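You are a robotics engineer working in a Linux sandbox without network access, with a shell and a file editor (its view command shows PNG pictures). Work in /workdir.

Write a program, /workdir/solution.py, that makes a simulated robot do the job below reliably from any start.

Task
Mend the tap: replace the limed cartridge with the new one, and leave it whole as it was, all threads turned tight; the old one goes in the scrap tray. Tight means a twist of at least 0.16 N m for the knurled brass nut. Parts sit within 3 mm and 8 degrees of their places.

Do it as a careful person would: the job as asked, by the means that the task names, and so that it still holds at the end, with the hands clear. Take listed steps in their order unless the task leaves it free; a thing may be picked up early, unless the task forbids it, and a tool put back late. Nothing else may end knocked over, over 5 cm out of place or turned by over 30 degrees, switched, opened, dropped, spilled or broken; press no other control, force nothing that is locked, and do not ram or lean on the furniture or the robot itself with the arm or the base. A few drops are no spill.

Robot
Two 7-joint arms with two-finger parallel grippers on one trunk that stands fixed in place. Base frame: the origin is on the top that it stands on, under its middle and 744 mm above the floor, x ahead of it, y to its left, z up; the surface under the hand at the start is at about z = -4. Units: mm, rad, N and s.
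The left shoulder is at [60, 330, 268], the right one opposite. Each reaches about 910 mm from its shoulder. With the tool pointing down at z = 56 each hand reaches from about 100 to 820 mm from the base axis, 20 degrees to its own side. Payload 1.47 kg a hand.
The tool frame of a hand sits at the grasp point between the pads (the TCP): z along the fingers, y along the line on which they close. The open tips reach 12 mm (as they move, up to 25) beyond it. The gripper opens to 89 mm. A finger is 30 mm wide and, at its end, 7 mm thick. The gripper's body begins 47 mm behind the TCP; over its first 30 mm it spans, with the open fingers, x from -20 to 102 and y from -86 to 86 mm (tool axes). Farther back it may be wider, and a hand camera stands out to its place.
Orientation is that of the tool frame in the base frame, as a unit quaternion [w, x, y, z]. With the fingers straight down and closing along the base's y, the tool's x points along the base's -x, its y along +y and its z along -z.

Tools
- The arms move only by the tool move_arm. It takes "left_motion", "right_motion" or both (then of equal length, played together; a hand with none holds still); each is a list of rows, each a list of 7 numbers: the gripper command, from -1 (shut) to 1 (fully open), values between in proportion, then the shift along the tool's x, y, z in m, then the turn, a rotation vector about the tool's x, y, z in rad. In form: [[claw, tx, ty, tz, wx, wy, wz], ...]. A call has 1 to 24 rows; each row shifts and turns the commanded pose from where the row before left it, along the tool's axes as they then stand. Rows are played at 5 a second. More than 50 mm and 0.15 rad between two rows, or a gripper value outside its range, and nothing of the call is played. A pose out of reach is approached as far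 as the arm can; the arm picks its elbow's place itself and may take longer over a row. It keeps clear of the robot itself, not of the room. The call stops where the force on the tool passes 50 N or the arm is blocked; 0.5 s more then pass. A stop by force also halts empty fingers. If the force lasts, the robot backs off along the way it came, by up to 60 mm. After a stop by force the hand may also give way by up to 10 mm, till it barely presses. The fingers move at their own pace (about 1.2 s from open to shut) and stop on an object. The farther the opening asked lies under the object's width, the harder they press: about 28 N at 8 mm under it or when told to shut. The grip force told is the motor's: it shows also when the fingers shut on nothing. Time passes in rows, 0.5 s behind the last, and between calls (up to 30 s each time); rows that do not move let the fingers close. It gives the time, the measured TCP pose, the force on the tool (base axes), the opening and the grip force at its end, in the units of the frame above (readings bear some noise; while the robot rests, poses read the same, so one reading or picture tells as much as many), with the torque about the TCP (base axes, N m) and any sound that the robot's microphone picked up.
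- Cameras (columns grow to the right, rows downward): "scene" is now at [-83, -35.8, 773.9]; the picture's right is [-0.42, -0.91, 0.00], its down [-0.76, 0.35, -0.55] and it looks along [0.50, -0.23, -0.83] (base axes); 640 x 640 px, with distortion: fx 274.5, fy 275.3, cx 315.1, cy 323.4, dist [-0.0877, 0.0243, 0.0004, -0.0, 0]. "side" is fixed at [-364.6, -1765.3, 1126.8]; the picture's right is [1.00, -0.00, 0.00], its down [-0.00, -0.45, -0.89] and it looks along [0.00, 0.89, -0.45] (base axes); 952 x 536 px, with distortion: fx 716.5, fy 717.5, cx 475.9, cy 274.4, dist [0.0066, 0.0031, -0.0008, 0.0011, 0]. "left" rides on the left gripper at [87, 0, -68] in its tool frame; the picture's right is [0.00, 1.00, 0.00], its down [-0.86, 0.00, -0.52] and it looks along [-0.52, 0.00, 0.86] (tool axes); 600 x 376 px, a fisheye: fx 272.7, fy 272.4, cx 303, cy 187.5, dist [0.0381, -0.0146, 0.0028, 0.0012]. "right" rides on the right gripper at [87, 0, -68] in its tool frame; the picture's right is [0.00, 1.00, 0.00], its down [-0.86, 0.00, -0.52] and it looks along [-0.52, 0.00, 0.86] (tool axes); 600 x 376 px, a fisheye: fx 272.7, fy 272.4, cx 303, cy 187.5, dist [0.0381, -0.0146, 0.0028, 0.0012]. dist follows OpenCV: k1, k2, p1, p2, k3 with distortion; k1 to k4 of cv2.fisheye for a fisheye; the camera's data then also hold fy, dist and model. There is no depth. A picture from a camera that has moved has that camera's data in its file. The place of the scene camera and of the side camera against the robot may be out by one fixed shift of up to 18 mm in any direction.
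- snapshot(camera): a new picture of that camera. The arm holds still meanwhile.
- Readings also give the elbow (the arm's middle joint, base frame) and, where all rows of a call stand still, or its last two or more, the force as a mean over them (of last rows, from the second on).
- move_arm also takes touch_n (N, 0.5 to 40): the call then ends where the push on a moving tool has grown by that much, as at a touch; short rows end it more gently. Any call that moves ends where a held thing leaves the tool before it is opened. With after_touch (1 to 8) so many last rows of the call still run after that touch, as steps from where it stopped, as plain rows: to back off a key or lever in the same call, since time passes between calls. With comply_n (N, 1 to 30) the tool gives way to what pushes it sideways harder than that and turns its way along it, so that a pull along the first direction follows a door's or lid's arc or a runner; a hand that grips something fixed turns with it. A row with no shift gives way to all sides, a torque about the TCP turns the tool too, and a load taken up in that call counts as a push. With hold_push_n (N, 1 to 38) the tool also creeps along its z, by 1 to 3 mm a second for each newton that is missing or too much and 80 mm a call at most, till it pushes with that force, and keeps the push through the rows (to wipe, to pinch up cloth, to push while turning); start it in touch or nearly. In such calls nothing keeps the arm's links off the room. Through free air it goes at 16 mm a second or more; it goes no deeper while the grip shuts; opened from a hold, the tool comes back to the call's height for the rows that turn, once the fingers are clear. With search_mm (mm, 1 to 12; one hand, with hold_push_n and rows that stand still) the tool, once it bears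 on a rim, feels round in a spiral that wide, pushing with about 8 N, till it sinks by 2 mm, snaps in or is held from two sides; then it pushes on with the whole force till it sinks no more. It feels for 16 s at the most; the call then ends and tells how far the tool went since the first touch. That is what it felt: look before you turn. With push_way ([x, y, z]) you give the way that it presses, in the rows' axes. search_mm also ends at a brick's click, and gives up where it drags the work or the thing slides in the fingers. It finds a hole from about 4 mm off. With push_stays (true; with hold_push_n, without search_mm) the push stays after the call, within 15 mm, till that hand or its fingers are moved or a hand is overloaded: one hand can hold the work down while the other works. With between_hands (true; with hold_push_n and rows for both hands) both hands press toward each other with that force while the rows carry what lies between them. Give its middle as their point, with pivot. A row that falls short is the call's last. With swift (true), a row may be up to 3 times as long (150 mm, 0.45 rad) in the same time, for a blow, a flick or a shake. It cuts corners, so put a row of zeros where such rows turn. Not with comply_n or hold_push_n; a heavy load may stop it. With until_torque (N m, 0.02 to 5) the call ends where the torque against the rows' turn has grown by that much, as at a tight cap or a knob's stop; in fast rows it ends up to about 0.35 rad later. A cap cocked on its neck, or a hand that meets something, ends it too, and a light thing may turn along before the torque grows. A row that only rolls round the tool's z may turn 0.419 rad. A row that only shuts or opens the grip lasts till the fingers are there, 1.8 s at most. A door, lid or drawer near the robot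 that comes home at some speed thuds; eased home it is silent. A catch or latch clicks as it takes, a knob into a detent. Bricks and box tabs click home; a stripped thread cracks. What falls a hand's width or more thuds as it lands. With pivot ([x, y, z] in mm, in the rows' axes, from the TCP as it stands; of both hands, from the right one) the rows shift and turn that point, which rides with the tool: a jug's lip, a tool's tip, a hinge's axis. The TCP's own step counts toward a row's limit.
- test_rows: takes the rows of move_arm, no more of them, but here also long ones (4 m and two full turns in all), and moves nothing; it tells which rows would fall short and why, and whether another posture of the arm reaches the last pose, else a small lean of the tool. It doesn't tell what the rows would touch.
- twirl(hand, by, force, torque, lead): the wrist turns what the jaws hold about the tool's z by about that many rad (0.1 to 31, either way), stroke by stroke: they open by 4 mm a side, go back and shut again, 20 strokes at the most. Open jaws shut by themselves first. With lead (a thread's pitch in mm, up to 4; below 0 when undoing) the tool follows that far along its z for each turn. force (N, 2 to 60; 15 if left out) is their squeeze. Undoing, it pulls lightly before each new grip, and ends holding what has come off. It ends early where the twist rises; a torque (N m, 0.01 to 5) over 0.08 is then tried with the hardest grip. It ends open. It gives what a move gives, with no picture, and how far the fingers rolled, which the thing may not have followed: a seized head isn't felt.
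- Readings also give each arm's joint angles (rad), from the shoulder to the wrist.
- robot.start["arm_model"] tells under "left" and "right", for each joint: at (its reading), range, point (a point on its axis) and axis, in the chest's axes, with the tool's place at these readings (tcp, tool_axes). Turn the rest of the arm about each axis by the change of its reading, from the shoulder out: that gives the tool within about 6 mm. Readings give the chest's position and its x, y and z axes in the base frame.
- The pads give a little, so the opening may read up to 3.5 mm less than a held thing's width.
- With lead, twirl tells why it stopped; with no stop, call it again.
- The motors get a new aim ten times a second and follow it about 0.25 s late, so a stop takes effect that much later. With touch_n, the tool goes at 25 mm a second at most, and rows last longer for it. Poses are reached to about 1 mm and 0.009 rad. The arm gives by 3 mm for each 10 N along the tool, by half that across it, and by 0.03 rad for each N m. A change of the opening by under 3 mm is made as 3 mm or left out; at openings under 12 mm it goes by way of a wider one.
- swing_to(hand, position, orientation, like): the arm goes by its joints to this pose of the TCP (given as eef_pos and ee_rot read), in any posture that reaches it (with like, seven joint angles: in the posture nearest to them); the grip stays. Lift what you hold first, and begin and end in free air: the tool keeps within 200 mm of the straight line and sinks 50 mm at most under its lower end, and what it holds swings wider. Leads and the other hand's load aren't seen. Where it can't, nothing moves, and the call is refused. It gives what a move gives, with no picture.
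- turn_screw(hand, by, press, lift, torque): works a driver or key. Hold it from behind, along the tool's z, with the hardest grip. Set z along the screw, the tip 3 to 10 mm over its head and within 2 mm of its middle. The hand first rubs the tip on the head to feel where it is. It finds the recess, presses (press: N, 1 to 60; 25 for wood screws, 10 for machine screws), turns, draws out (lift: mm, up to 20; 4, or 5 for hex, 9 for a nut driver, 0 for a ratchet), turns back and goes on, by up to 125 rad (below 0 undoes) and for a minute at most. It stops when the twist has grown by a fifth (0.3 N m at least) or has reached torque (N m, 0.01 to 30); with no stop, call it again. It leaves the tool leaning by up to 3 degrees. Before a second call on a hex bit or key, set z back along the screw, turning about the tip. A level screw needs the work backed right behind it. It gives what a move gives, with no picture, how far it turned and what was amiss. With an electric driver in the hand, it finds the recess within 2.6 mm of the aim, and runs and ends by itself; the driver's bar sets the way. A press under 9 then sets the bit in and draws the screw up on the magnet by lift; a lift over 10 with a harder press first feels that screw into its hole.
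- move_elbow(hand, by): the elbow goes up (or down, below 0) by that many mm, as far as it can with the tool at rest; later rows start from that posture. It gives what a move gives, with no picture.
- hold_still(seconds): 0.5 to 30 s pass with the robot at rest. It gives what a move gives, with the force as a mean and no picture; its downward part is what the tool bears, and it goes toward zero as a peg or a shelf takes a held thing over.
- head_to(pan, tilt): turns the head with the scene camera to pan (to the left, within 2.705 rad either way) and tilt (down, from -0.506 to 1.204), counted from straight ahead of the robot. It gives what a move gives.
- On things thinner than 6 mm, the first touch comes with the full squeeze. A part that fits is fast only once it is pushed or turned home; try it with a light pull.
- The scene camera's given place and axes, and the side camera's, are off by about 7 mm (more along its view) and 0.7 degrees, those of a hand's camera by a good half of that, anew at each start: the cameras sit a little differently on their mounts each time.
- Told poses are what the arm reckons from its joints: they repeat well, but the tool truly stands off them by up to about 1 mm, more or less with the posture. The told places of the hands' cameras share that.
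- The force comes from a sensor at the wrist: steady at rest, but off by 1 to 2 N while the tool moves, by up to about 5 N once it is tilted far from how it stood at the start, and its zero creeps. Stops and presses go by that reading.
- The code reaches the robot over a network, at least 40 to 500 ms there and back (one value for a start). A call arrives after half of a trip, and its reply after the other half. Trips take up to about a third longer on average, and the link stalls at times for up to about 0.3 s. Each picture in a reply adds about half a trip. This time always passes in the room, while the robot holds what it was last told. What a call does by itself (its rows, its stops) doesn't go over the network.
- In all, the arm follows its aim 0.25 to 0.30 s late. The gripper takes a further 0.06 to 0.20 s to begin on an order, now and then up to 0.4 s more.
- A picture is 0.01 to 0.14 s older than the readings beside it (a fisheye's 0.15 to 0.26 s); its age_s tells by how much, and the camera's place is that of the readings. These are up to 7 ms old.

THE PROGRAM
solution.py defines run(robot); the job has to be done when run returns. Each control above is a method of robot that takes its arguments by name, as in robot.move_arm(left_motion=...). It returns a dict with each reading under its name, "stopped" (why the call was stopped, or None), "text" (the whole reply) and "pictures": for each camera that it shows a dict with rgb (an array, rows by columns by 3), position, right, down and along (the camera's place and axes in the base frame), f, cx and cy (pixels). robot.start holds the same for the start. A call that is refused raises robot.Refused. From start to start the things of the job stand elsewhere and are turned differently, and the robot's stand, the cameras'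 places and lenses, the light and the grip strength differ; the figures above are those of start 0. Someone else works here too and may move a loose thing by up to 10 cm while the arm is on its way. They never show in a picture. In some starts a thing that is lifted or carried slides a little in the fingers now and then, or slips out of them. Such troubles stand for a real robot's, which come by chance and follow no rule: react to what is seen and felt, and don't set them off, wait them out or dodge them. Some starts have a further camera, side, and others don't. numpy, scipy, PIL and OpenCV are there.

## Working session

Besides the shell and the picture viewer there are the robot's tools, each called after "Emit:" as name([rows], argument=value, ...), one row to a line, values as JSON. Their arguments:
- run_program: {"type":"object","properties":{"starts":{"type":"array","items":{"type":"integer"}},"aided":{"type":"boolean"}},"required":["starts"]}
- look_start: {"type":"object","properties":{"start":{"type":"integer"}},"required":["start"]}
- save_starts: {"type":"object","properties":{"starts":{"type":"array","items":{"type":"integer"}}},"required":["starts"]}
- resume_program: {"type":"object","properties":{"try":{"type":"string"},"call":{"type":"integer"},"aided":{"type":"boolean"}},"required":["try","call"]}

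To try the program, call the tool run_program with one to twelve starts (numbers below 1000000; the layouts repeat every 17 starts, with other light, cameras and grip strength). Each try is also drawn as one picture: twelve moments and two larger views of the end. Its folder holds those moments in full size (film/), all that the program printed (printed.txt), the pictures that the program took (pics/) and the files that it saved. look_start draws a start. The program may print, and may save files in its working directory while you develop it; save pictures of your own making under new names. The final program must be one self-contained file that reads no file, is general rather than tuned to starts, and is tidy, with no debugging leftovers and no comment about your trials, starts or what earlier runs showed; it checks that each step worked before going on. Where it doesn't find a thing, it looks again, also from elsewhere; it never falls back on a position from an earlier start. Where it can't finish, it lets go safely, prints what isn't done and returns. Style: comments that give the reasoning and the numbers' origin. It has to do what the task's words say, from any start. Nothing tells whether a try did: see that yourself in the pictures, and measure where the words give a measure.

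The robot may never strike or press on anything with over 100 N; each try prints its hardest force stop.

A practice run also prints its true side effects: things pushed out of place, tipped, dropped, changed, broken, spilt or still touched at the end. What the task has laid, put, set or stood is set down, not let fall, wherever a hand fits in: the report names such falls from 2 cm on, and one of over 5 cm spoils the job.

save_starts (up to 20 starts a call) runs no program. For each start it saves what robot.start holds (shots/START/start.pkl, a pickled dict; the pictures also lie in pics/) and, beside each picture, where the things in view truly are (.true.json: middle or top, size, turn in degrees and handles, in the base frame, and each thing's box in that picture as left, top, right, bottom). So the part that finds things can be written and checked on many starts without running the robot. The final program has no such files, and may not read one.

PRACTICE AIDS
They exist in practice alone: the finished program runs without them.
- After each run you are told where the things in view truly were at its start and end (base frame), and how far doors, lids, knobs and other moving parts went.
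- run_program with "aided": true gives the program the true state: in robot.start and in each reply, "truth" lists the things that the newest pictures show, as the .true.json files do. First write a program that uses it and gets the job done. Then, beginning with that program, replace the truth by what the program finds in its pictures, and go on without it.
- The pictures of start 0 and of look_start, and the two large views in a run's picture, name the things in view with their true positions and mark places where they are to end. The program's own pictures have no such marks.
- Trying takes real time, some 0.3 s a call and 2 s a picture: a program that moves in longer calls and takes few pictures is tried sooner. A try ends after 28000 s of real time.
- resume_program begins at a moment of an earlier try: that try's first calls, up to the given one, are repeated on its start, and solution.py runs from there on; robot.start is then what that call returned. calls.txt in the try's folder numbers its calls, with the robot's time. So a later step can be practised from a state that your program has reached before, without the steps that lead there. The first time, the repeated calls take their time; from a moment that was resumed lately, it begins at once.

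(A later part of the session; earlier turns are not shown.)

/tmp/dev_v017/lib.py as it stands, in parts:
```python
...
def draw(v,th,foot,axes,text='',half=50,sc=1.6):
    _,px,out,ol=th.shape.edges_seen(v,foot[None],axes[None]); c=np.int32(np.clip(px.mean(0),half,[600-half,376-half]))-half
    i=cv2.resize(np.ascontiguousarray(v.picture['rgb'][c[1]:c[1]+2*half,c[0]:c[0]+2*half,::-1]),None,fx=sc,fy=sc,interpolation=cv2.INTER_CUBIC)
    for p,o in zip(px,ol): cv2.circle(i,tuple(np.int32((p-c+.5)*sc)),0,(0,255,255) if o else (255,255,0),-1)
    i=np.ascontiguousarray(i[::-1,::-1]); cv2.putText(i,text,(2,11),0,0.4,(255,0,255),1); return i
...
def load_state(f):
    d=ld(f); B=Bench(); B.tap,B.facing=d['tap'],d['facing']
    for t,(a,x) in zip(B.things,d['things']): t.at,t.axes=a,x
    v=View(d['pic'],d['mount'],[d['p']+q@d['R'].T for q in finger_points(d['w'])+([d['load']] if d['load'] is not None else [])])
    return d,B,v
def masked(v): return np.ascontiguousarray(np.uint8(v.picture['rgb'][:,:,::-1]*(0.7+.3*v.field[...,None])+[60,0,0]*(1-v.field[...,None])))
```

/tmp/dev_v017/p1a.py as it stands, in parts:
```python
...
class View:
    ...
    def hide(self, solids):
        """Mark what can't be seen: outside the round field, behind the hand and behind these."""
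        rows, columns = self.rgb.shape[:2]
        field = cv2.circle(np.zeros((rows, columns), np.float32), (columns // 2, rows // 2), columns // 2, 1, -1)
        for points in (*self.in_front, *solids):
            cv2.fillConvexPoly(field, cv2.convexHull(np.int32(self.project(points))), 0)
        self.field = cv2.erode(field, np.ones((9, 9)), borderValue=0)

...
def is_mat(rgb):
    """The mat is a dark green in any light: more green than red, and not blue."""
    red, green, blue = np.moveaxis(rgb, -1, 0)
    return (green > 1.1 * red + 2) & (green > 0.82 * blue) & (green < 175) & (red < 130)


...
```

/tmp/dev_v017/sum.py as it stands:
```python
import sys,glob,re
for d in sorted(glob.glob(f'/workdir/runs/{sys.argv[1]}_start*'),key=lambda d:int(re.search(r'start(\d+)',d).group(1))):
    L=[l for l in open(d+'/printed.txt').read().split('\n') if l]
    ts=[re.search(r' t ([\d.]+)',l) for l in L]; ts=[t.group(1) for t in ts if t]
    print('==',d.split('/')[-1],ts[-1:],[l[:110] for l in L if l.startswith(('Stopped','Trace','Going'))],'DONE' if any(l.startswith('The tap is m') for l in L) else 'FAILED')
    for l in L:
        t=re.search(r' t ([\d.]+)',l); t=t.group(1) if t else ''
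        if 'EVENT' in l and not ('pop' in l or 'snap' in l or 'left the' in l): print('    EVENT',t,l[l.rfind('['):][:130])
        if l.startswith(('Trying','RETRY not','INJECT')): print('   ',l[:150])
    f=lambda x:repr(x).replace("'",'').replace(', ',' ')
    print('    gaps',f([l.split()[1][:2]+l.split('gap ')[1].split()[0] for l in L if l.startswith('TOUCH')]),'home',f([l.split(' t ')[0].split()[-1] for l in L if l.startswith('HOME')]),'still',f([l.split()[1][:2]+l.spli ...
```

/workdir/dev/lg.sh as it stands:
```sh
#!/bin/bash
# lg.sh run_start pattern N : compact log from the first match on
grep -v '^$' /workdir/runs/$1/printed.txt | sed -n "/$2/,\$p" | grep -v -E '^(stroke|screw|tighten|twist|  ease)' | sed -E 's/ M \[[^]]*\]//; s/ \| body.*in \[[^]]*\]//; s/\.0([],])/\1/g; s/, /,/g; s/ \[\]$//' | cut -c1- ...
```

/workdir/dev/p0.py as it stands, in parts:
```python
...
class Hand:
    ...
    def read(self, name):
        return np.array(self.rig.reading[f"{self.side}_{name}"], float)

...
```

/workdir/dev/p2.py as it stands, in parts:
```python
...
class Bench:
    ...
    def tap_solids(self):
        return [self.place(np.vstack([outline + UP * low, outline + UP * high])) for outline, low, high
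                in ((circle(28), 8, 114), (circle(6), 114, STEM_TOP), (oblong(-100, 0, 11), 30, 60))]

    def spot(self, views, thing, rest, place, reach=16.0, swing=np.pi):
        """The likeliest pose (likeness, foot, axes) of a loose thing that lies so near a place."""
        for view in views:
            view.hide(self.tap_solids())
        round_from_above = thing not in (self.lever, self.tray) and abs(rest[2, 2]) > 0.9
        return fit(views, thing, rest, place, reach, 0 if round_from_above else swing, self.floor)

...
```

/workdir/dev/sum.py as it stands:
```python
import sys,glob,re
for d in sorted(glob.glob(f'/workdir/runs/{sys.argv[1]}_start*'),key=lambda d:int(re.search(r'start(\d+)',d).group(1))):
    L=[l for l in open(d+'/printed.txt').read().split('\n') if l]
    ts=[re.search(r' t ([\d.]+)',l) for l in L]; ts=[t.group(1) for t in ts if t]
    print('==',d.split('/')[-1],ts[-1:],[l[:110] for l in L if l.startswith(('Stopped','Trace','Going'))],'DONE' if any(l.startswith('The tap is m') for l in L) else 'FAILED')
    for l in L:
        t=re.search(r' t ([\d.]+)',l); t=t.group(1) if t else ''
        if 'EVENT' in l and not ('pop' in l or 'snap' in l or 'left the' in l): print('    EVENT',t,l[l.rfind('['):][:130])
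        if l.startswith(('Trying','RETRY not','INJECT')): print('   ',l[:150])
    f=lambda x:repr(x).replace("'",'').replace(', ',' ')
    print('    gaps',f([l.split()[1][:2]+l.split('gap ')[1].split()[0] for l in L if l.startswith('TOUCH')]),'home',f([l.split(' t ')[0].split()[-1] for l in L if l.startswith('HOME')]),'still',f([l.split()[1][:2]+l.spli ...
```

Emit:
run_program(starts=[17,18,19,20,21,22,23,24,25,26,27,28], aided=true)

```text
start 17: the program ran to its end; ended at 743 s after 407 calls; force stops 0; side effects: none; picture: runs/021_start17/film.png
truly, at the start (base frame, mm): new cartridge middle [382.0, -273.0, 49.0], turned 80.0 degrees; chrome tap cover middle [266.0, -102.0, 102.0], turned -76.0 degrees; black tap lever middle [237.0, -110.0, 142.0], turned -76.0 degrees; scrap tray top [258.0, -275.0, 14.0], turned -76.0 degrees; basin tap body middle [241.0, -108.0, 52.0], turned -76.0 degrees; tap leaflet middle [528.0, -71.0, 130.0], turned -78.0 degrees; tap work board middle [275.0, -100.0, 11.0], turned -76.0 degrees; scrap tray middle [258.0, -275.0, 22.0], turned -76.0 degrees; red t-shirt middle [378.0, -714.0, 30.0], its own corners (two of the hem, then the upper outer ends) [[302.0, -738.0, -1.0], [370.0, -712.0, -1.0], [449.0, -797.0, -1.0], [305.0, -653.0, -1.0]], the middle of its top edge [464.0, -715.0, 3.0], 21% lying open
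truly, at the end (base frame, mm): new cartridge middle [265.0, -102.0, 109.0], turned 95.0 degrees; chrome tap cover middle [265.0, -102.0, 102.0], turned -44.0 degrees; black tap lever middle [237.0, -108.0, 142.0], turned -77.0 degrees; limed cartridge middle [263.0, -273.0, 53.0], turned 137.0 degrees; scrap tray top [258.0, -274.0, 14.0], turned -76.0 degrees; basin tap body middle [241.0, -108.0, 52.0], turned -76.0 degrees; tap work board middle [275.0, -100.0, 11.0], turned -76.0 degrees; scrap tray middle [258.0, -274.0, 22.0], turned -76.0 degrees; tap leaflet middle [528.0, -71.0, 130.0], turned -78.0 degrees; facial steamer cord middle [290.0, 779.0, 118.0]; facial steamer middle [160.0, 800.0, 227.0], turned -76.0 degrees
truly, parts that move: steamer tank lid turns from 0 (shut) to 115 (open) degrees: -0 at the start, -0 to -0 on the way, -0 at the end

start 18: the program ran to its end; ended at 626 s after 378 calls; force stops 0; side effects: none; picture: runs/021_start18/film.png
truly, at the start (base frame, mm): new cartridge middle [391.0, -274.0, 42.0], turned -57.0 degrees; chrome tap cover middle [249.0, -154.0, 95.0], turned -80.0 degrees; black tap lever middle [220.0, -159.0, 135.0], turned -80.0 degrees; scrap tray top [283.0, -296.0, 7.0], turned -89.0 degrees; tap leaflet middle [542.0, -179.0, 123.0], turned -74.0 degrees; scrap tray middle [283.0, -296.0, 15.0], turned -89.0 degrees; basin tap body middle [225.0, -158.0, 45.0], turned -80.0 degrees; tap work board middle [259.0, -152.0, 4.0], turned -80.0 degrees
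truly, at the end (base frame, mm): new cartridge middle [249.0, -154.0, 102.0], turned 43.0 degrees; chrome tap cover middle [249.0, -154.0, 95.0], turned -33.0 degrees; black tap lever middle [220.0, -158.0, 135.0], turned -82.0 degrees; limed cartridge middle [293.0, -294.0, 46.0], turned 133.0 degrees; scrap tray top [283.0, -296.0, 7.0], turned -89.0 degrees; basin tap body middle [225.0, -158.0, 45.0], turned -79.0 degrees; tap work board middle [259.0, -152.0, 4.0], turned -80.0 degrees; scrap tray middle [283.0, -296.0, 15.0], turned -89.0 degrees; facial steamer plug middle [392.0, 737.0, 206.0], turned -80.0 degrees; tap leaflet middle [542.0, -179.0, 123.0], turned -74.0 degrees; facial steamer cord middle [331.0, 723.0, 111.0]; water jug middle [-8.0, 632.0, 163.0], turned -60.0 degrees
truly, parts that move: steamer switch turns from 0 (shut) to 16 (open) degrees: -0 at the start, -0 to -0 on the way, -0 at the end

start 19: the program ran to its end; ended at 643 s after 385 calls; force stops 0; side effects: none; picture: runs/021_start19/film.png
truly, at the start (base frame, mm): new cartridge middle [388.0, -277.0, 48.0], turned -34.0 degrees; chrome tap cover middle [281.0, -133.0, 101.0], turned -78.0 degrees; black tap lever middle [252.0, -139.0, 142.0], turned -78.0 degrees; scrap tray top [265.0, -304.0, 13.0], turned -78.0 degrees; basin tap body middle [256.0, -138.0, 51.0], turned -78.0 degrees; tap leaflet middle [525.0, 27.0, 130.0], turned -78.0 degrees; tap work board middle [290.0, -131.0, 10.0], turned -78.0 degrees; scrap tray middle [265.0, -304.0, 22.0], turned -78.0 degrees
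truly, at the end (base frame, mm): new cartridge middle [281.0, -132.0, 108.0], turned -30.0 degrees; chrome tap cover middle [281.0, -132.0, 101.0], turned -29.0 degrees; black tap lever middle [252.0, -138.0, 142.0], turned -78.0 degrees; limed cartridge middle [272.0, -303.0, 52.0], turned 132.0 degrees; scrap tray top [266.0, -304.0, 13.0], turned -78.0 degrees; basin tap body middle [257.0, -137.0, 51.0], turned -78.0 degrees; tap work board middle [291.0, -130.0, 10.0], turned -78.0 degrees; scrap tray middle [266.0, -304.0, 22.0], turned -78.0 degrees; tap leaflet middle [525.0, 27.0, 130.0], turned -78.0 degrees; steamer tank lid middle [196.0, 769.0, 212.0], turned to -0.0 degrees (shut 0.0, open 115.0); facial steamer middle [214.0, 773.0, 226.0], turned -78.0 degrees; facial steamer cord middle [343.0, 746.0, 117.0]; water jug middle [6.0, 648.0, 170.0], turned -58.0 degrees
truly, parts that move: steamer tank lid turns from 0 (shut) to 115 (open) degrees: -0 at the start, -0 to -0 on the way, -0 at the end

start 20: the program ran to its end; ended at 716 s after 364 calls; force stops 0; side effects: none; picture: runs/021_start20/film.png
truly, at the start (base frame, mm): new cartridge middle [398.0, -255.0, 43.0], turned 171.0 degrees; chrome tap cover middle [311.0, -176.0, 96.0], turned -100.0 degrees; black tap lever middle [282.0, -171.0, 136.0], turned -100.0 degrees; limed cartridge middle [311.0, -176.0, 103.0], turned -100.0 degrees; scrap tray top [233.0, -330.0, 7.0], turned -100.0 degrees; tap leaflet middle [590.0, -174.0, 124.0], turned -97.0 degrees; scrap tray middle [233.0, -330.0, 16.0], turned -100.0 degrees; basin tap body middle [286.0, -172.0, 45.0], turned -100.0 degrees; tap work board middle [321.0, -178.0, 4.0], turned -100.0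 degrees; red t-shirt middle [161.0, -780.0, 23.0], its own corners (two of the hem, then the upper outer ends) [[82.0, -771.0, -7.0], [154.0, -775.0, -7.0], [192.0, -886.0, -8.0], [120.0, -695.0, -8.0]], the middle of its top edge [239.0, -817.0, -4.0], 21% lying open
truly, at the end (base frame, mm): new cartridge middle [311.0, -176.0, 103.0], turned 130.0 degrees; chrome tap cover middle [311.0, -176.0, 96.0], turned -109.0 degrees; black tap lever middle [282.0, -169.0, 136.0], turned -104.0 degrees; limed cartridge middle [230.0, -327.0, 47.0], turned 113.0 degrees; scrap tray top [233.0, -330.0, 7.0], turned -100.0 degrees; basin tap body middle [286.0, -172.0, 45.0], turned -100.0 degrees; tap work board middle [321.0, -178.0, 4.0], turned -100.0 degrees; water jug middle [347.0, 650.0, 164.0], turned -80.0 degrees; scrap tray middle [233.0, -330.0, 16.0], turned -100.0 degrees; tap leaflet middle [590.0, -174.0, 124.0], turned -97.0 degrees; steamer tank lid middle [569.0, 692.0, 206.0], turned to -0.0 degrees (shut 0.0, open 115.0); steamer switch middle [512.0, 710.0, 122.0], turned to -0.0 degrees (shut 0.0, open 16.0); facial steamer middle [587.0, 689.0, 221.0], turned -100.0 degrees
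truly, parts that move: steamer tank lid turns from 0 (shut) to 115 (open) degrees: -0 at the start, -0 to -0 on the way, -0 at the end; steamer switch turns from 0 (shut) to 16 (open) degrees: -0 at the start, -0 to -0 on the way, -0 at the end

start 21: the program ran to its end; ended at 1596 s after 940 calls; force stops 0; side effects: none; picture: runs/021_start21/film.png
truly, at the start (base frame, mm): new cartridge middle [459.0, -138.0, 42.0], turned -158.0 degrees; chrome tap cover middle [371.0, -157.0, 95.0], turned -80.0 degrees; black tap lever middle [342.0, -162.0, 135.0], turned -80.0 degrees; scrap tray top [363.0, -299.0, 7.0], turned 2.0 degrees; scrap tray middle [363.0, -299.0, 16.0], turned 2.0 degrees; basin tap body middle [346.0, -161.0, 45.0], turned -80.0 degrees; tap work board middle [381.0, -156.0, 4.0], turned -80.0 degrees; red t-shirt middle [435.0, -776.0, 23.0], its own corners (two of the hem, then the upper outer ends) [[358.0, -794.0, -7.0], [428.0, -773.0, -8.0], [501.0, -864.0, -8.0], [368.0, -710.0, -8.0]], the middle of its top edge [522.0, -784.0, -4.0], 21% lying open
truly, at the end (base frame, mm): new cartridge middle [371.0, -157.0, 102.0], turned -179.0 degrees; chrome tap cover middle [371.0, -157.0, 95.0], turned -139.0 degrees; black tap lever middle [342.0, -163.0, 135.0], turned -78.0 degrees; limed cartridge middle [361.0, -297.0, 46.0], turned 142.0 degrees; scrap tray top [363.0, -299.0, 7.0], turned 2.0 degrees; basin tap body middle [347.0, -161.0, 45.0], turned -80.0 degrees; tap work board middle [381.0, -155.0, 4.0], turned -80.0 degrees; scrap tray middle [363.0, -299.0, 16.0], turned 2.0 degrees; water jug middle [122.0, 632.0, 164.0], turned -60.0 degrees; steamer tank lid middle [317.0, 747.0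, 206.0], turned to -0.0 degrees (shut 0.0, open 115.0); tap leaflet middle [648.0, -74.0, 124.0], turned -82.0 degrees; facial steamer middle [335.0, 750.0, 220.0], turned -80.0 degrees; facial steamer plug middle [523.0, 732.0, 206.0], turned -80.0 degrees; facial steamer cord middle [462.0, 719.0, 111.0]
truly, parts that move: steamer tank lid turns from 0 (shut) to 115 (open) degrees: -0 at the start, -0 to -0 on the way, -0 at the end; steamer switch turns from 0 (shut) to 16 (open) degrees: -0 at the start, -0 to -0 on the way, -0 at the end

start 22: the program ran to its end; ended at 693 s after 372 calls; force stops 0; side effects: none; picture: runs/021_start22/film.png
truly, at the start (base frame, mm): new cartridge middle [402.0, -18.0, 44.0], turned -74.0 degrees; chrome tap cover middle [249.0, -1.0, 97.0], turned -58.0 degrees; black tap lever middle [224.0, -16.0, 137.0], turned -58.0 degrees; scrap tray top [294.0, -167.0, 9.0], turned -58.0 degrees; tap leaflet middle [515.0, 124.0, 125.0], turned -61.0 degrees; basin tap body middle [228.0, -14.0, 47.0], turned -58.0 degrees; tap work board middle [258.0, 5.0, 6.0], turned -58.0 degrees; scrap tray middle [294.0, -167.0, 17.0], turned -58.0 degrees
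truly, at the end (base frame, mm): new cartridge middle [250.0, 0.0, 104.0], turned -129.0 degrees; chrome tap cover middle [250.0, 0.0, 97.0], turned -89.0 degrees; black tap lever middle [225.0, -16.0, 137.0], turned -58.0 degrees; limed cartridge middle [305.0, -159.0, 48.0], turned 134.0 degrees; scrap tray top [295.0, -167.0, 9.0], turned -58.0 degrees; basin tap body middle [229.0, -13.0, 47.0], turned -58.0 degrees; tap work board middle [258.0, 5.0, 6.0], turned -58.0 degrees; scrap tray middle [295.0, -167.0, 17.0], turned -58.0 degrees; tap leaflet middle [515.0, 124.0, 125.0], turned -61.0 degrees

start 23: the program ran to its end; ended at 681 s after 377 calls; force stops 0; side effects: none; picture: runs/021_start23/film.png
truly, at the start (base frame, mm): new cartridge middle [418.0, 70.0, 46.0], turned -25.0 degrees; chrome tap cover middle [367.0, 163.0, 99.0], turned -149.0 degrees; black tap lever middle [352.0, 188.0, 139.0], turned -149.0 degrees; scrap tray top [198.0, 79.0, 11.0], turned -177.0 degrees; tap leaflet middle [538.0, -74.0, 127.0], turned -144.0 degrees; basin tap body middle [354.0, 184.0, 49.0], turned -149.0 degrees; tap work board middle [372.0, 154.0, 8.0], turned -149.0 degrees; scrap tray middle [198.0, 79.0, 19.0], turned -177.0 degrees
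truly, at the end (base frame, mm): new cartridge middle [367.0, 163.0, 106.0], turned -84.0 degrees; chrome tap cover middle [367.0, 163.0, 99.0], turned 180.0 degrees; black tap lever middle [353.0, 189.0, 139.0], turned -152.0 degrees; limed cartridge middle [205.0, 67.0, 50.0], turned 94.0 degrees; scrap tray top [198.0, 79.0, 11.0], turned -177.0 degrees; basin tap body middle [354.0, 184.0, 49.0], turned -149.0 degrees; tap work board middle [372.0, 154.0, 8.0], turned -149.0 degrees; scrap tray middle [198.0, 79.0, 19.0], turned -177.0 degrees; tap leaflet middle [538.0, -74.0, 127.0], turned -144.0 degrees

start 24: the program ran to its end; ended at 965 s after 529 calls; force stops 0; side effects: none; picture: runs/021_start24/film.png
truly, at the start (base frame, mm): new cartridge middle [627.0, 165.0, 47.0], turned 12.0 degrees; chrome tap cover middle [532.0, 24.0, 100.0], turned 3.0 degrees; black tap lever middle [534.0, -5.0, 140.0], turned 3.0 degrees; scrap tray top [699.0, -18.0, 12.0], turned 3.0 degrees; basin tap body middle [533.0, -1.0, 50.0], turned 3.0 degrees; tap leaflet middle [594.0, 323.0, 128.0], turned 5.0 degrees; tap work board middle [532.0, 34.0, 9.0], turned 3.0 degrees
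truly, at the end (base frame, mm): new cartridge middle [627.0, 165.0, 47.0], turned 12.0 degrees; red pressure ring middle [531.0, 24.0, 107.0], turned 3.0 degrees; knurled brass nut middle [532.0, 24.0, 99.0], turned 3.0 degrees; chrome tap cover middle [394.0, -63.0, 30.0], turned 21.0 degrees; black tap lever middle [394.0, 50.0, 17.0], turned 8.0 degrees; limed cartridge middle [532.0, 24.0, 107.0], turned 3.0 degrees; scrap tray top [699.0, -18.0, 12.0], turned 3.0 degrees; basin tap body middle [533.0, 0.0, 50.0], turned 3.0 degrees; tap work board middle [532.0, 34.0, 9.0], turned 3.0 degrees; scrap tray middle [699.0, -18.0, 20.0], turned 3.0 degrees

start 25: the program ran to its end; ended at 1291 s after 726 calls; force stops 0; side effects: none; picture: runs/021_start25/film.png
truly, at the start (base frame, mm): new cartridge middle [390.0, -303.0, 43.0], turned -137.0 degrees; chrome tap cover middle [268.0, -191.0, 96.0], turned -91.0 degrees; black tap lever middle [239.0, -191.0, 136.0], turned -91.0 degrees; scrap tray top [216.0, -355.0, 8.0], turned -91.0 degrees; basin tap body middle [244.0, -191.0, 46.0], turned -91.0 degrees; scrap tray middle [216.0, -355.0, 17.0], turned -91.0 degrees; tap leaflet middle [572.0, -84.0, 125.0], turned -92.0 degrees; tap work board middle [278.0, -191.0, 5.0], turned -91.0 degrees
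truly, at the end (base frame, mm): new cartridge middle [268.0, -191.0, 103.0], turned -175.0 degrees; chrome tap cover middle [268.0, -191.0, 96.0], turned -100.0 degrees; black tap lever middle [239.0, -190.0, 136.0], turned -92.0 degrees; limed cartridge middle [211.0, -353.0, 47.0], turned 79.0 degrees; scrap tray top [216.0, -355.0, 8.0], turned -91.0 degrees; basin tap body middle [244.0, -191.0, 46.0], turned -91.0 degrees; tap work board middle [278.0, -191.0, 5.0], turned -91.0 degrees; water jug middle [172.0, 630.0, 165.0], turned -71.0 degrees; scrap tray middle [216.0, -355.0, 17.0], turned -91.0 degrees; facial steamer middle [403.0, 707.0, 221.0], turned -91.0 degrees; facial steamer plug middle [585.0, 654.0, 207.0], turned -91.0 degrees; tap leaflet middle [572.0, -84.0, 125.0], turned -92.0 degrees; facial steamer cord middle [522.0, 652.0, 112.0]
truly, parts that move: steamer switch turns from 0 (shut) to 16 (open) degrees: -0 at the start, -0 to -0 on the way, -0 at the end; steamer tank lid turns from 0 (shut) to 115 (open) degrees: -0 at the start, -0 to -0 on the way, -0 at the end

start 26: the program ran to its end; ended at 626 s after 373 calls; force stops 0; side effects: none; picture: runs/021_start26/film.png
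truly, at the start (base frame, mm): new cartridge middle [425.0, 31.0, 45.0], turned -111.0 degrees; chrome tap cover middle [425.0, 193.0, 98.0], turned -147.0 degrees; black tap lever middle [409.0, 217.0, 138.0], turned -147.0 degrees; scrap tray top [288.0, 171.0, 9.0], turned 114.0 degrees; basin tap body middle [411.0, 213.0, 47.0], turned -147.0 degrees; scrap tray middle [288.0, 171.0, 18.0], turned 114.0 degrees; tap work board middle [430.0, 184.0, 6.0], turned -147.0 degrees; tap leaflet middle [534.0, -89.0, 126.0], turned -149.0 degrees
truly, at the end (base frame, mm): new cartridge middle [425.0, 193.0, 105.0], turned -159.0 degrees; chrome tap cover middle [425.0, 193.0, 98.0], turned -78.0 degrees; black tap lever middle [409.0, 218.0, 138.0], turned -148.0 degrees; limed cartridge middle [303.0, 161.0, 49.0], turned 85.0 degrees; scrap tray top [288.0, 171.0, 9.0], turned 114.0 degrees; basin tap body middle [411.0, 214.0, 47.0], turned -147.0 degrees; tap work board middle [431.0, 184.0, 6.0], turned -147.0 degrees; scrap tray middle [288.0, 171.0, 18.0], turned 114.0 degrees; tap leaflet middle [534.0, -89.0, 126.0], turned -149.0 degrees

start 27: the program ran to its end; ended at 610 s after 381 calls; force stops 0; side effects: none; picture: runs/021_start27/film.png
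truly, at the start (base frame, mm): new cartridge middle [321.0, -57.0, 50.0], turned 17.0 degrees; chrome tap cover middle [233.0, -93.0, 103.0], turned -86.0 degrees; black tap lever middle [203.0, -95.0, 143.0], turned -86.0 degrees; scrap tray top [259.0, -255.0, 15.0], turned -88.0 degrees; scrap tray middle [259.0, -255.0, 24.0], turned -88.0 degrees; tap leaflet middle [532.0, -151.0, 132.0], turned -83.0 degrees; basin tap body middle [208.0, -95.0, 53.0], turned -86.0 degrees; tap work board middle [242.0, -93.0, 12.0], turned -86.0 degrees
truly, at the end (base frame, mm): new cartridge middle [232.0, -93.0, 110.0], turned -30.0 degrees; chrome tap cover middle [232.0, -93.0, 103.0], turned -145.0 degrees; black tap lever middle [203.0, -94.0, 143.0], turned -89.0 degrees; limed cartridge middle [267.0, -251.0, 54.0], turned 125.0 degrees; scrap tray top [259.0, -255.0, 15.0], turned -88.0 degrees; basin tap body middle [208.0, -95.0, 53.0], turned -86.0 degrees; tap work board middle [243.0, -92.0, 12.0], turned -86.0 degrees; scrap tray middle [259.0, -255.0, 24.0], turned -88.0 degrees; tap leaflet middle [532.0, -151.0, 132.0], turned -83.0 degrees; steamer tank lid middle [275.0, 811.0, 214.0], turned to -0.0 degrees (shut 0.0, open 115.0); facial steamer middle [294.0, 813.0, 228.0], turned -86.0 degrees; water jug middle [70.0, 718.0, 172.0], turned -66.0 degrees; facial steamer cord middle [417.0, 768.0, 119.0]
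truly, parts that move: steamer tank lid turns from 0 (shut) to 115 (open) degrees: -0 at the start, -0 to -0 on the way, -0 at the end

start 28: the program ran to its end; ended at 658 s after 382 calls; force stops 0; side effects: none; picture: runs/021_start28/film.png
truly, at the start (base frame, mm): new cartridge middle [404.0, -210.0, 45.0], turned -160.0 degrees; chrome tap cover middle [288.0, -34.0, 98.0], turned -82.0 degrees; black tap lever middle [259.0, -38.0, 138.0], turned -82.0 degrees; scrap tray top [260.0, -205.0, 10.0], turned -82.0 degrees; scrap tray middle [260.0, -205.0, 18.0], turned -82.0 degrees; basin tap body middle [264.0, -38.0, 48.0], turned -82.0 degrees; tap work board middle [298.0, -33.0, 7.0], turned -82.0 degrees; tap leaflet middle [565.0, 73.0, 126.0], turned -87.0 degrees
truly, at the end (base frame, mm): new cartridge middle [288.0, -34.0, 105.0], turned 166.0 degrees; chrome tap cover middle [288.0, -34.0, 98.0], turned -91.0 degrees; black tap lever middle [259.0, -38.0, 138.0], turned -83.0 degrees; limed cartridge middle [270.0, -196.0, 49.0], turned 144.0 degrees; scrap tray top [261.0, -204.0, 10.0], turned -82.0 degrees; basin tap body middle [264.0, -37.0, 48.0], turned -83.0 degrees; tap work board middle [298.0, -33.0, 7.0], turned -82.0 degrees; scrap tray middle [261.0, -204.0, 18.0], turned -82.0 degrees; tap leaflet middle [565.0, 73.0, 126.0], turned -87.0 degrees
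```

```bash
cd /workdir; python dev/sum.py 021 | cut -c1-230
```

```text
== 021_start17 ['735.2'] [] DONE
    RETRY not bare
    RETRY not bare
    RETRY not bare
    gaps [ne21.1 ri15.9 ri0.5 nu8.9 co38.7 co1.5 le2.7] home [-0.2 -0.2 0.4 0.3 0.0] still [sc.77 li.67 ne.75 ne.75 ne.77 ri.83 ri.61 nu.78 nu.65 co.62 co.53 le.54 le.62] aim [-2.3]
== 021_start18 ['618.7'] [] DONE
    gaps [ne21.6 ri0.8 nu6.8 co1.5 le16.5 le1.3] home [-0.1 -0.1 1.0 0.7 0.4] still [sc.79 li.75 ne.80 ne.79 ri.82 ri.66 nu.79 nu.47 co.70 co.63 le.73 le.74] aim [-2.2]
== 021_start19 ['635.2'] [] DONE
    gaps [ne21.5 ri21.4 ri0.6 nu9.9 co2.0 le1.0] home [-0.1 -0.3 0.3 -0.4 -0.5] still [sc.75 li.63 ne.73 ne.76 ri.86 ri.67 nu.76 nu.57 co.76 co.62 le.66 le.65] aim [-0.3]
== 021_start20 ['706.5'] [] DONE
    gaps [ne21.2 ri0.2 nu7.2 co2.4 le2.0] home [0.0 -0.3 0.3 0.4 0.0] still [sc.74 li.62 ne.66 ne.59 ri.76 ri.66 nu.71 nu.56 co.70 co.59 le.65 le.66] aim [-4.2]
== 021_start21 ['1589.0'] [] DONE
    Trying again: the nut is not where it was.
    Trying again: the nut does not stand up.
    Trying again: the nut does not stand up.
    Trying again: the nut does not stand up.
    Trying again: the nut does not stand up.
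    Trying again: the nut does not stand up.
    gaps [ne21.2 ri0.4 nu6.2 co1.3 le1.1] home [0.2 -0.2 0.2 0.1 -0.1] still [sc.79 li.76 ne.75 ne.71 ri.79 ri.72 nu.77 nu.39 nu.77 nu.58 co.70 co.54 le.73 le.75] aim [1.33]
== 021_start22 ['684.2'] [] DONE
    gaps [ne20.2 ri20.6 ri0.8 nu6.2 co1.6 le1.5] home [-0.2 -0.5 0.1 -0.6 -0.6] still [sc.77 li.67 ne.64 ne.59 ri.86 ri.60 nu.76 nu.58 co.67 co.56 le.61 le.62] aim [-0.2]
== 021_start23 ['672.3'] [] DONE
    gaps [ne17.6 ri-0.0 nu5.6 co2.1 le1.8] home [-0.2 -0.7 0.4 -0.9 -0.5] still [sc.80 li.68 ne.63 ne.56 ri.79 ri.63 nu.77 nu.64 co.68 co.51 le.68 le.63] aim [-2.1]
== 021_start24 ['962.1'] ['Stopped: the cover slipped in the fingers.'] FAILED
    Trying again: the cover slipped in the fingers.
    Trying again: the cover slipped in the fingers.
    Trying again: the cover does not stand up.
    Trying again: the cover does not stand up.
    Trying again: the cover does not stand up.
    Trying again: the cover does not stand up.
    EVENT 960.6 ['heard: thud']
    gaps [] home [] still [] aim []
== 021_start25 ['1283.8'] [] DONE
    Trying again: the fingers did not get hold of the nut.
    Trying again: the nut does not stand up.
    Trying again: the nut does not stand up.
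    Trying again: the cover sits -2.1 mm off its place.
    gaps [ne20.2 ri-0.4 nu5.6 co34.4 co1.3 co1.3 le0.9] home [-0.8 -0.6 -0.1 -2.1 -0.5 -0.6] still [sc.76 li.64 ne.55 ne.50 ri.82 ri.71 nu.73 nu.62 nu.73 nu.63 co.70 co.58 le.74 le.70] aim [-1.6]
== 021_start26 ['618.2'] [] DONE
    gaps [ne19.0 ri0.2 nu6.0 co1.6 le1.3] home [-0.4 0.1 0.6 0.6 -0.2] still [sc.80 li.67 ne.66 ne.60 ri.86 ri.70 nu.84 nu.50 co.72 co.62 le.71 le.73] aim [-1.3]
== 021_start27 ['603.2'] [] DONE
    gaps [ne21.0 ri0.3 nu5.7 co1.5 le1.5] home [-0.0 -0.2 0.4 0.2 0.0] still [sc.78 li.64 ne.71 ne.73 ri.82 ri.54 nu.79 nu.57 co.73 co.63 le.65 le.65] aim [-3.5]
== 021_start28 ['650.3'] [] DONE
    gaps [ne17.6 ri0.7 nu6.4 co1.4 le1.6] home [0.0 -0.3 0.3 0.0 0.1] still [sc.72 li.59 ne.73 ne.74 ri.72 ri.63 nu.73 nu.60 co.59 co.50 le.68 le.57] aim [-0.9]
```

```bash
cd /workdir && dev/lg.sh 021_start21 'still nut' 14; echo; dev/lg.sh 021_start24 'off.*cover' 24; echo; dev/lg.sh 021_start25 'still nut' 12; dev/lg.sh 021_start17 'RETRY not' 4; grep -A1 'RETRY not' runs/021_start17/printed.txt | cut -c1-40
```

```text
still nut pic 17 merit 0.77 [389.2,89.6,3.6] tilt 0 err [1.2,0.6,0.6] truetilt 0
still nut pic 18 merit 0.39 [390.4,88.4,3.6] tilt 0 err [2.4,-0.6,0.6] truetilt 0
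Trying again: the nut is not where it was.
RETRY t 383.5 r [389.5,90.1,84.8] yaw 142 F [-0.2,0,0.3] w 64.7  | nut [388,89,21] y74.0 t0 in [-0.9,2.1,63.8]
SIGHT nut pic 22 merit 0.76 [388.1,89.1,3.5] tilt 0 err [0.1,0.1,0.5] truetilt 0
take t 416.9 r [388.1,88.9,39.1] yaw -129 F [0.1,0,0.6] w 46.3  | nut [388,89,21] y74.0 t0 in [0.1,-0.3,18.1]
off t 419.7 r [387.1,88.7,207] yaw -129 F [-0.3,0.2,-0.8] w 46.3  | nut [387,89,189] y74.0 t0 in [0.3,-0.4,18]
down t 429.0 r [388.5,89.5,39.3] yaw -128 F [0.2,-0.4,1.1] w 46.3  | nut [389,90,21] y75.0 t0 in [0.8,-0,18.3]
SIGHT nut pic 27 merit 0.76 [388.7,89.7,3.5] tilt 0 err [-0.3,0.7,0.5] truetilt 0
take t 463.1 r [388.5,90,38.9] yaw -128 F [-0.5,0.8,0.4] w 46.3  | nut [388,90,21] y74.0 t0 in [-0.3,-0.4,17.9]
off t 466.0 r [389,89.5,207.3] yaw -128 F [-0.4,0.3,-0.7] w 46.3  | nut [389,90,190] y74.0 t0 in [0.4,-0.3,17.3]
down t 479.2 r [471.3,-382.9,38.6] yaw -75 F [0.2,-0.1,1] w 46.3  | nut [471,-383,21] y128.0 t0 in [-0.1,-0.4,17.6]
SIGHT nut pic 32 merit 0.76 [471.5,-382.9,3.5] tilt 0 err [0.5,0.1,0.5] truetilt 0
take t 508.8 r [472.2,-382.9,39.7] yaw 173 F [0.4,0.2,-0.2] w 45.2  | nut [472,-383,21] y128.0 t0 in [-0.2,0,18.7]

off t 89.4 l [530.4,24.1,193.4] yaw 168 F [-0.1,0.1,-0.3] w 54.0  | cover [531,24,183] y2.0 t0 in [0.6,0,10.4]
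  EVENT t 96.7 l [288.3,74.5,78.6] yaw -149 F [0.1,0,-0.1] w 23.5  ['stopped in row 6 (left hand): the held thing left the tool; the commanded pose is now the ']
Trying again: the cover slipped in the fingers.
RETRY t 96.7 l [288.3,74.5,78.6] yaw -149 F [0.1,0,-0.1] w 23.5  | cover [290,77,30] y46.0 t0 in [2.9,-0.9,48.6] ['stopped in row 6 (left hand): the held thing left the t
SIGHT cover pic 12 merit 0.67 [289.8,77.3,7.9] tilt 0 err [-0.2,0.3,-0.1] truetilt 0
take t 133.6 l [289.5,77,44.1] yaw 133 F [0.1,0.5,0.7] w 55.7  | cover [290,77,30] y46.0 t0 in [0.3,-0.4,14.1]
  EVENT t 136.2 l [289.5,77.3,197.4] yaw 133 F [0.6,0.4,0.6] w 29.5  ['heard: thud','stopped in row 6 (left hand): the held thing left the tool; the commanded pose is now
Trying again: the cover slipped in the fingers.
RETRY t 136.2 l [289.5,77.3,197.4] yaw 133 F [0.6,0.4,0.6] w 29.5  | cover [291,76,30] y65.0 t0 in [1,-0.9,167.4] ['heard: thud','stopped in row 6 (left hand): the held t
SIGHT cover pic 16 merit 0.69 [290.8,75.5,7.9] tilt 0 err [-0.2,-0.5,-0.1] truetilt 0
take t 173.0 l [290.5,75.4,45.1] yaw 132 F [-0.2,0.1,0.1] w 55.2  | cover [291,75,30] y65.0 t0 in [0.6,-0.2,15.1]
off t 175.7 l [290.5,74.5,197.9] yaw 132 F [0,-0.5,-0.4] w 55.2  | cover [291,75,182] y65.0 t0 in [-0.1,-0.8,15.9]
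down t 187.8 l [354.9,-62.6,45] yaw 104 F [-0.2,0.2,0.6] w 55.2  | cover [355,-63,30] y37.0 t0 in [0.4,-0,15]
SIGHT cover pic 21 merit 0.64 [354.6,-64.2,7.9] tilt 0 err [-0.4,-1.2,-0.1] truetilt 0
take t 221.9 l [354.7,-64.2,45.4] yaw 127 F [0.1,0,0.2] w 55.7  | cover [355,-63,30] y38.0 t0 in [-0.8,-0.8,15.4]
off t 224.6 l [355,-63.5,197.8] yaw 127 F [0.2,0.1,-0.6] w 55.7  | cover [355,-62,182] y38.0 t0 in [-1.2,-0.8,15.8]
down t 235.0 l [395.8,-61.2,45.3] yaw 119 F [-0.3,-0.1,0.3] w 55.7  | cover [396,-60,30] y30.0 t0 in [-0.9,-0.6,15.3]
SIGHT cover pic 26 merit 0.66 [395.9,-60,7.9] tilt 0 err [-0.1,0,-0.1] truetilt 0
take t 268.6 l [396.1,-60.4,44.9] yaw 131 F [-0.1,0,0.3] w 54.5  | cover [396,-60,30] y30.0 t0 in [-0.4,-0.2,14.9]
off t 271.4 l [395.7,-59.8,198.5] yaw 131 F [0.2,0.1,-0.7] w 54.5  | cover [396,-59,183] y30.0 t0 in [-0.5,-0.8,15.5]
down t 281.1 l [354.7,-63.5,45.1] yaw 104 F [-0.4,-0.2,0.4] w 54.5  | cover [355,-63,30] y4.0 t0 in [-0.5,-0.5,15.1]
SIGHT cover pic 31 merit 0.65 [354.6,-64.2,7.9] tilt 0 err [-0.4,-1.2,-0.1] truetilt 0
take t 315.0 l [354.4,-64.5,45] yaw 127 F [0.1,0.3,0.3] w 55.7  | cover [354,-63,30] y3.0 t0 in [-1.5,-0.6,15]
off t 317.7 l [354,-64.7,197.4] yaw 127 F [0.1,0.3,-0.4] w 55.7  | cover [354,-63,182] y3.0 t0 in [-1.4,-1,15.4]

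still nut pic 17 merit 0.73 [324,-434.5,4.8] tilt 0 err [1,-1.5,0.8] truetilt 0
still nut pic 18 merit 0.62 [323.3,-433.3,4.8] tilt 0 err [0.3,-0.3,0.8] truetilt 0
take t 392.9 r [323,-432.8,32.7] yaw 114 F [-0.1,-0.6,0.8] w 0.0  | nut [368,-359,22] y-126.0 t0 in [-49.5,-70.9,10.5]
Trying again: the fingers did not get hold of the nut.
RETRY t 392.9 r [323,-432.8,32.7] yaw 114 F [-0.1,-0.6,0.8] w 0.0  | nut [368,-359,22] y-126.0 t0 in [-49.5,-70.9,10.5]
SIGHT nut pic 22 merit 0.65 [367.8,-359.8,4.7] tilt 0 err [-0.2,-0.8,0.7] truetilt 0
take t 433.0 r [366.3,-361.9,39.5] yaw 49 F [-0.2,-0.1,0.2] w 46.8  | nut [368,-360,22] y-126.0 t0 in [1,0,17.7]
off t 436.7 r [366.9,-361.6,207.5] yaw 49 F [0.1,0.2,-0.6] w 46.8  | nut [369,-360,190] y-126.0 t0 in [1,-0.5,17.7]
down t 447.7 r [343.6,-336.3,39.2] yaw 56 F [0,0.2,1.1] w 46.8  | nut [345,-334,22] y-119.0 t0 in [0.8,0.2,17.4]
SIGHT nut pic 27 merit 0.73 [345.3,-333.9,4.7] tilt 0 err [0.3,0.1,0.7] truetilt 0
take t 482.1 r [345.3,-333.6,39.7] yaw 143 F [0.4,0.1,0.3] w 46.3  | nut [345,-334,22] y-119.0 t0 in [-0,0.5,17.7]
off t 485.1 r [344.7,-334,209.2] yaw 143 F [-0.2,0,-0.6] w 46.3  | nut [345,-334,192] y-119.0 t0 in [0.3,-0.1,17.2]
RETRY not bare
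down t 85.8 r [210.6,47.4,39.3] yaw -10 F [0,-0.1,0.8] w 31.8  | lever [236,43,19] y79.0 t13 in [-29.7,0.1,14]
take t 100.0 r [265.5,-102.4,111.7] yaw -63 F [0,-0.1,0.3] w 54.2  | cover [266,-102,102] y-76.0 t0 in [0.1,0.6,9.7]
take t 107.4 r [265.4,-102.2,111.8] yaw -153 F [0.1,0.9,0.4] w 53.9  | cover [266,-102,102] y-76.0 t0 in [0.6,0.1,9.8]
RETRY not bare
down t 85.8 r [210.6, 47.4, 39.3] yaw -1
--
RETRY not bare
SIGHT new cartridge pic 19 merit 0.71 [3
--
RETRY not bare
SIGHT limed cartridge pic 27 merit 0.74 
```

```bash
cd /workdir && dev/lg.sh 021_start20 'still lever' 12 | cut -c1-150; dev/lg.sh 021_start27 'still lever' 12| cut -c1-150; cat > /tmp/t.py <<'E'
exec(open('/workdir/dev/lib.py').read())
ims=[]
for run,n,nm in (('21',18,'nut'),('18',18,'nut'),('26',18,'nut'),('28',20,'cover'),('23',20,'cover')):
    d,B,v=load_state(f'runs/021_start{run}/{n:03d}.pkl'); part=getattr(B,nm)
    m,f,a=B.spot([v],part,part.axes,part.middle,reach=8,swing=.3); ims.append(draw(v,part,f,a,f'{m:.2f}',half=100,sc=1.2))
top=np.hstack(ims); ims=[]
for n in (7,15,23):
    d,B,v=load_state(f'runs/021_start17/{n:03d}.pkl'); v.hide(B.tap_solids()+[t.points for t in B.things if t.at is not None])
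    i=masked(v); i[(~is_mat(v.rgb))&(v.field>0)&(np.indices(v.field.shape).sum(0)%4==0)]=(255,0,255); ims.append(cv2.resize(i[::-1,::-1],(400,250),interpolation=cv2.INTER_AREA))
cv2.imwrite('/tmp/a.png',np.vstack([top,np.hstack(ims)]))
E
python /tmp/t.py
```

```text
still lever pic 21 merit 0.65 [358.1,-42.2,7.3] tilt 13 err [-0.7,0.6,0.7] truetilt 13 dyaw -0.3
still lever pic 22 merit 0.66 [357.8,-42.5,7.3] tilt 13 err [-1.1,0,0.7] truetilt 13 dyaw -0.0
take t 675.6 r [351.4,-41.4,33.4] yaw 168 F [-0.3,0.1,0.6] w 31.9  | lever [328,-36,13] y-103.0 t13 in [-28,-0.5,14.5]
over t 682.3 r [311.2,-176.1,202.6] yaw 170 F [0,0.4,-0.3] w 31.9  | lever [283,-169,187] y-104.0 t3 in [-29,-2.3,15.5]
TOUCH lever gap 2.0 off [0. 0. 0.] t 692.7 r [310,-175.6,152.4] yaw 170 F [-0.4,-0.7,1.1] w 31.9  | lever [282,-169,136] y-104.0 t3 in [-28.6,-1.9,16.
  EVENT t 706.5 r [311.9,-175.3,172.6] yaw 170 F [-5.9,-3.8,24.6] w 0.0  ['heard: snap']
HOME lever 0.0 t 706.5 r [311.9,-175.3,172.6] yaw 170 F [-5.9,-3.8,24.6] w 0.0  | lever [282,-169,136] y-104.0 t1 in [-30.4,-1,36.7] ['heard: snap']
AIM lever pic 23 merit 0.74 [313.7,-177.4,125.6] tilt 0 err [3,-1.3,2.1] truetilt 0 dyaw 0.2
AIMED -4.261443558920651
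The tap is mended and whole,and the limed cartridge is in the scrap tray.
still lever pic 21 merit 0.65 [226.7,45,15] tilt 13 err [0.2,-1,0.4] truetilt 13 dyaw 0.1
still lever pic 22 merit 0.65 [226.3,45.4,15] tilt 13 err [-0.2,-0.7,0.4] truetilt 13 dyaw 0.4
take t 576.2 r [220.2,45.5,41.4] yaw 178 F [-0.2,-0.1,0.3] w 32.0  | lever [195,47,20] y-93.0 t13 in [-29.5,-0.8,15.1]
over t 581.0 r [232,-93.4,209.7] yaw -176 F [-0.1,0.1,-0.2] w 32.0  | lever [202,-95,195] y-88.0 t0 in [-30,-0.5,14.8]
TOUCH lever gap 1.5 off [0. 0. 0.] t 589.7 r [232.6,-92.9,159.6] yaw -176 F [0.1,-0.1,0.8] w 32.0  | lever [203,-94,145] y-88.0 t0 in [-29.7,-0.9,14.5
  EVENT t 603.2 r [232.6,-92.2,180.3] yaw -176 F [-4.1,-7.4,28.3] w 0.0  ['heard: snap']
HOME lever 0.0 t 603.2 r [232.6,-92.2,180.3] yaw -176 F [-4.1,-7.4,28.3] w 0.0  | lever [203,-93,143] y-89.0 t1 in [-29.7,-0.9,37.2] ['heard: snap']
AIM lever pic 23 merit 0.76 [235.5,-93.8,132.5] tilt 0 err [3,-0.1,2] truetilt 0 dyaw -0.4
AIMED -3.5013656043215353
The tap is mended and whole,and the limed cartridge is in the scrap tray.
```

View /tmp/a.png

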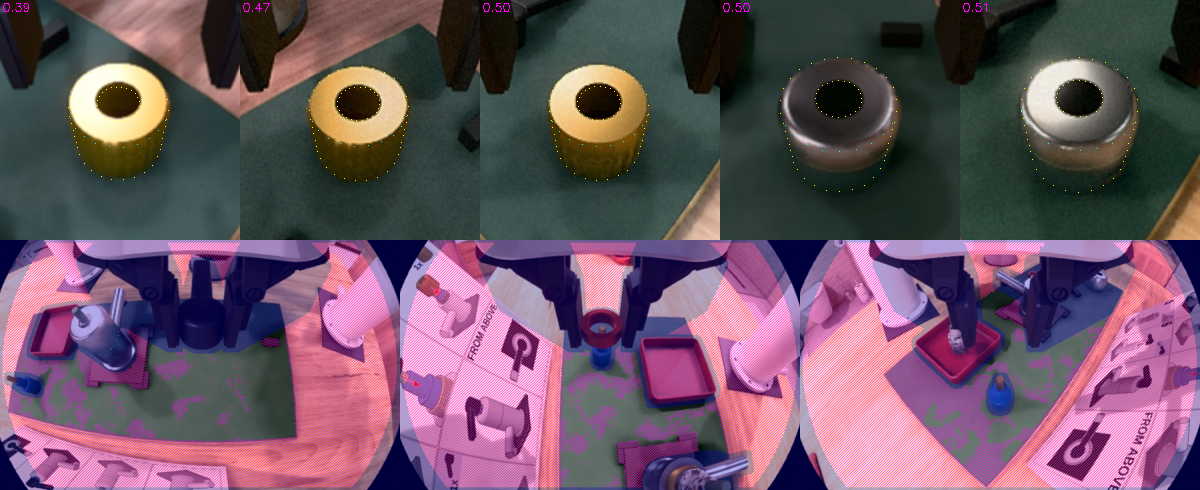

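Emit:
save_starts(starts=[17,18,19,20,21,22,23,24,25,26,27,28,29,30,31,32,33,34,35,36])

```text
shots/17: start.pkl, pics/000_scene.true.json, pics/000_right.true.json, pics/000_left.true.json, pics/000_side.true.json
shots/18: start.pkl, pics/000_scene.true.json, pics/000_right.true.json, pics/000_left.true.json, pics/000_side.true.json
shots/19: start.pkl, pics/000_scene.true.json, pics/000_right.true.json, pics/000_left.true.json, pics/000_side.true.json
shots/20: start.pkl, pics/000_scene.true.json, pics/000_right.true.json, pics/000_left.true.json, pics/000_side.true.json
shots/21: start.pkl, pics/000_scene.true.json, pics/000_right.true.json, pics/000_left.true.json, pics/000_side.true.json
shots/22: start.pkl, pics/000_scene.true.json, pics/000_right.true.json, pics/000_left.true.json, pics/000_side.true.json
shots/23: start.pkl, pics/000_scene.true.json, pics/000_right.true.json, pics/000_left.true.json, pics/000_side.true.json
shots/24: start.pkl, pics/000_scene.true.json, pics/000_right.true.json, pics/000_left.true.json, pics/000_side.true.json
shots/25: start.pkl, pics/000_scene.true.json, pics/000_right.true.json, pics/000_left.true.json, pics/000_side.true.json
shots/26: start.pkl, pics/000_scene.true.json, pics/000_right.true.json, pics/000_left.true.json, pics/000_side.true.json
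shots/27: start.pkl, pics/000_scene.true.json, pics/000_right.true.json, pics/000_left.true.json, pics/000_side.true.json
shots/28: start.pkl, pics/000_scene.true.json, pics/000_right.true.json, pics/000_left.true.json, pics/000_side.true.json
shots/29: start.pkl, pics/000_scene.true.json, pics/000_right.true.json, pics/000_left.true.json, pics/000_side.true.json
shots/30: start.pkl, pics/000_scene.true.json, pics/000_right.true.json, pics/000_left.true.json, pics/000_side.true.json
shots/31: start.pkl, pics/000_scene.true.json, pics/000_right.true.json, pics/000_left.true.json, pics/000_side.true.json
shots/32: start.pkl, pics/000_scene.true.json, pics/000_right.true.json, pics/000_left.true.json, pics/000_side.true.json
shots/33: start.pkl, pics/000_scene.true.json, pics/000_right.true.json, pics/000_left.true.json, pics/000_side.true.json
shots/34: start.pkl, pics/000_scene.true.json, pics/000_right.true.json, pics/000_left.true.json, pics/000_side.true.json
shots/35: start.pkl, pics/000_scene.true.json, pics/000_right.true.json, pics/000_left.true.json, pics/000_side.true.json
shots/36: start.pkl, pics/000_scene.true.json, pics/000_right.true.json, pics/000_left.true.json, pics/000_side.true.json
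```

Emit:
save_starts(starts=[37,38,39,40,41,42,43,44,45,46,47,48,49,50,51,52,53,54,55,56])

```text
shots/37: start.pkl, pics/000_scene.true.json, pics/000_right.true.json, pics/000_left.true.json, pics/000_side.true.json
shots/38: start.pkl, pics/000_scene.true.json, pics/000_right.true.json, pics/000_left.true.json, pics/000_side.true.json
shots/39: start.pkl, pics/000_scene.true.json, pics/000_right.true.json, pics/000_left.true.json, pics/000_side.true.json
shots/40: start.pkl, pics/000_scene.true.json, pics/000_right.true.json, pics/000_left.true.json, pics/000_side.true.json
shots/41: start.pkl, pics/000_scene.true.json, pics/000_right.true.json, pics/000_left.true.json, pics/000_side.true.json
shots/42: start.pkl, pics/000_scene.true.json, pics/000_right.true.json, pics/000_left.true.json, pics/000_side.true.json
shots/43: start.pkl, pics/000_scene.true.json, pics/000_right.true.json, pics/000_left.true.json, pics/000_side.true.json
shots/44: start.pkl, pics/000_scene.true.json, pics/000_right.true.json, pics/000_left.true.json, pics/000_side.true.json
shots/45: start.pkl, pics/000_scene.true.json, pics/000_right.true.json, pics/000_left.true.json, pics/000_side.true.json
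shots/46: start.pkl, pics/000_scene.true.json, pics/000_right.true.json, pics/000_left.true.json, pics/000_side.true.json
shots/47: start.pkl, pics/000_scene.true.json, pics/000_right.true.json, pics/000_left.true.json, pics/000_side.true.json
shots/48: start.pkl, pics/000_scene.true.json, pics/000_right.true.json, pics/000_left.true.json, pics/000_side.true.json
shots/49: start.pkl, pics/000_scene.true.json, pics/000_right.true.json, pics/000_left.true.json, pics/000_side.true.json
shots/50: start.pkl, pics/000_scene.true.json, pics/000_right.true.json, pics/000_left.true.json, pics/000_side.true.json
shots/51: start.pkl, pics/000_scene.true.json, pics/000_right.true.json, pics/000_left.true.json, pics/000_side.true.json
shots/52: start.pkl, pics/000_scene.true.json, pics/000_right.true.json, pics/000_left.true.json, pics/000_side.true.json
shots/53: start.pkl, pics/000_scene.true.json, pics/000_right.true.json, pics/000_left.true.json, pics/000_side.true.json
shots/54: start.pkl, pics/000_scene.true.json, pics/000_right.true.json, pics/000_left.true.json, pics/000_side.true.json
shots/55: start.pkl, pics/000_scene.true.json, pics/000_right.true.json, pics/000_left.true.json, pics/000_side.true.json
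shots/56: start.pkl, pics/000_scene.true.json, pics/000_right.true.json, pics/000_left.true.json, pics/000_side.true.json
```

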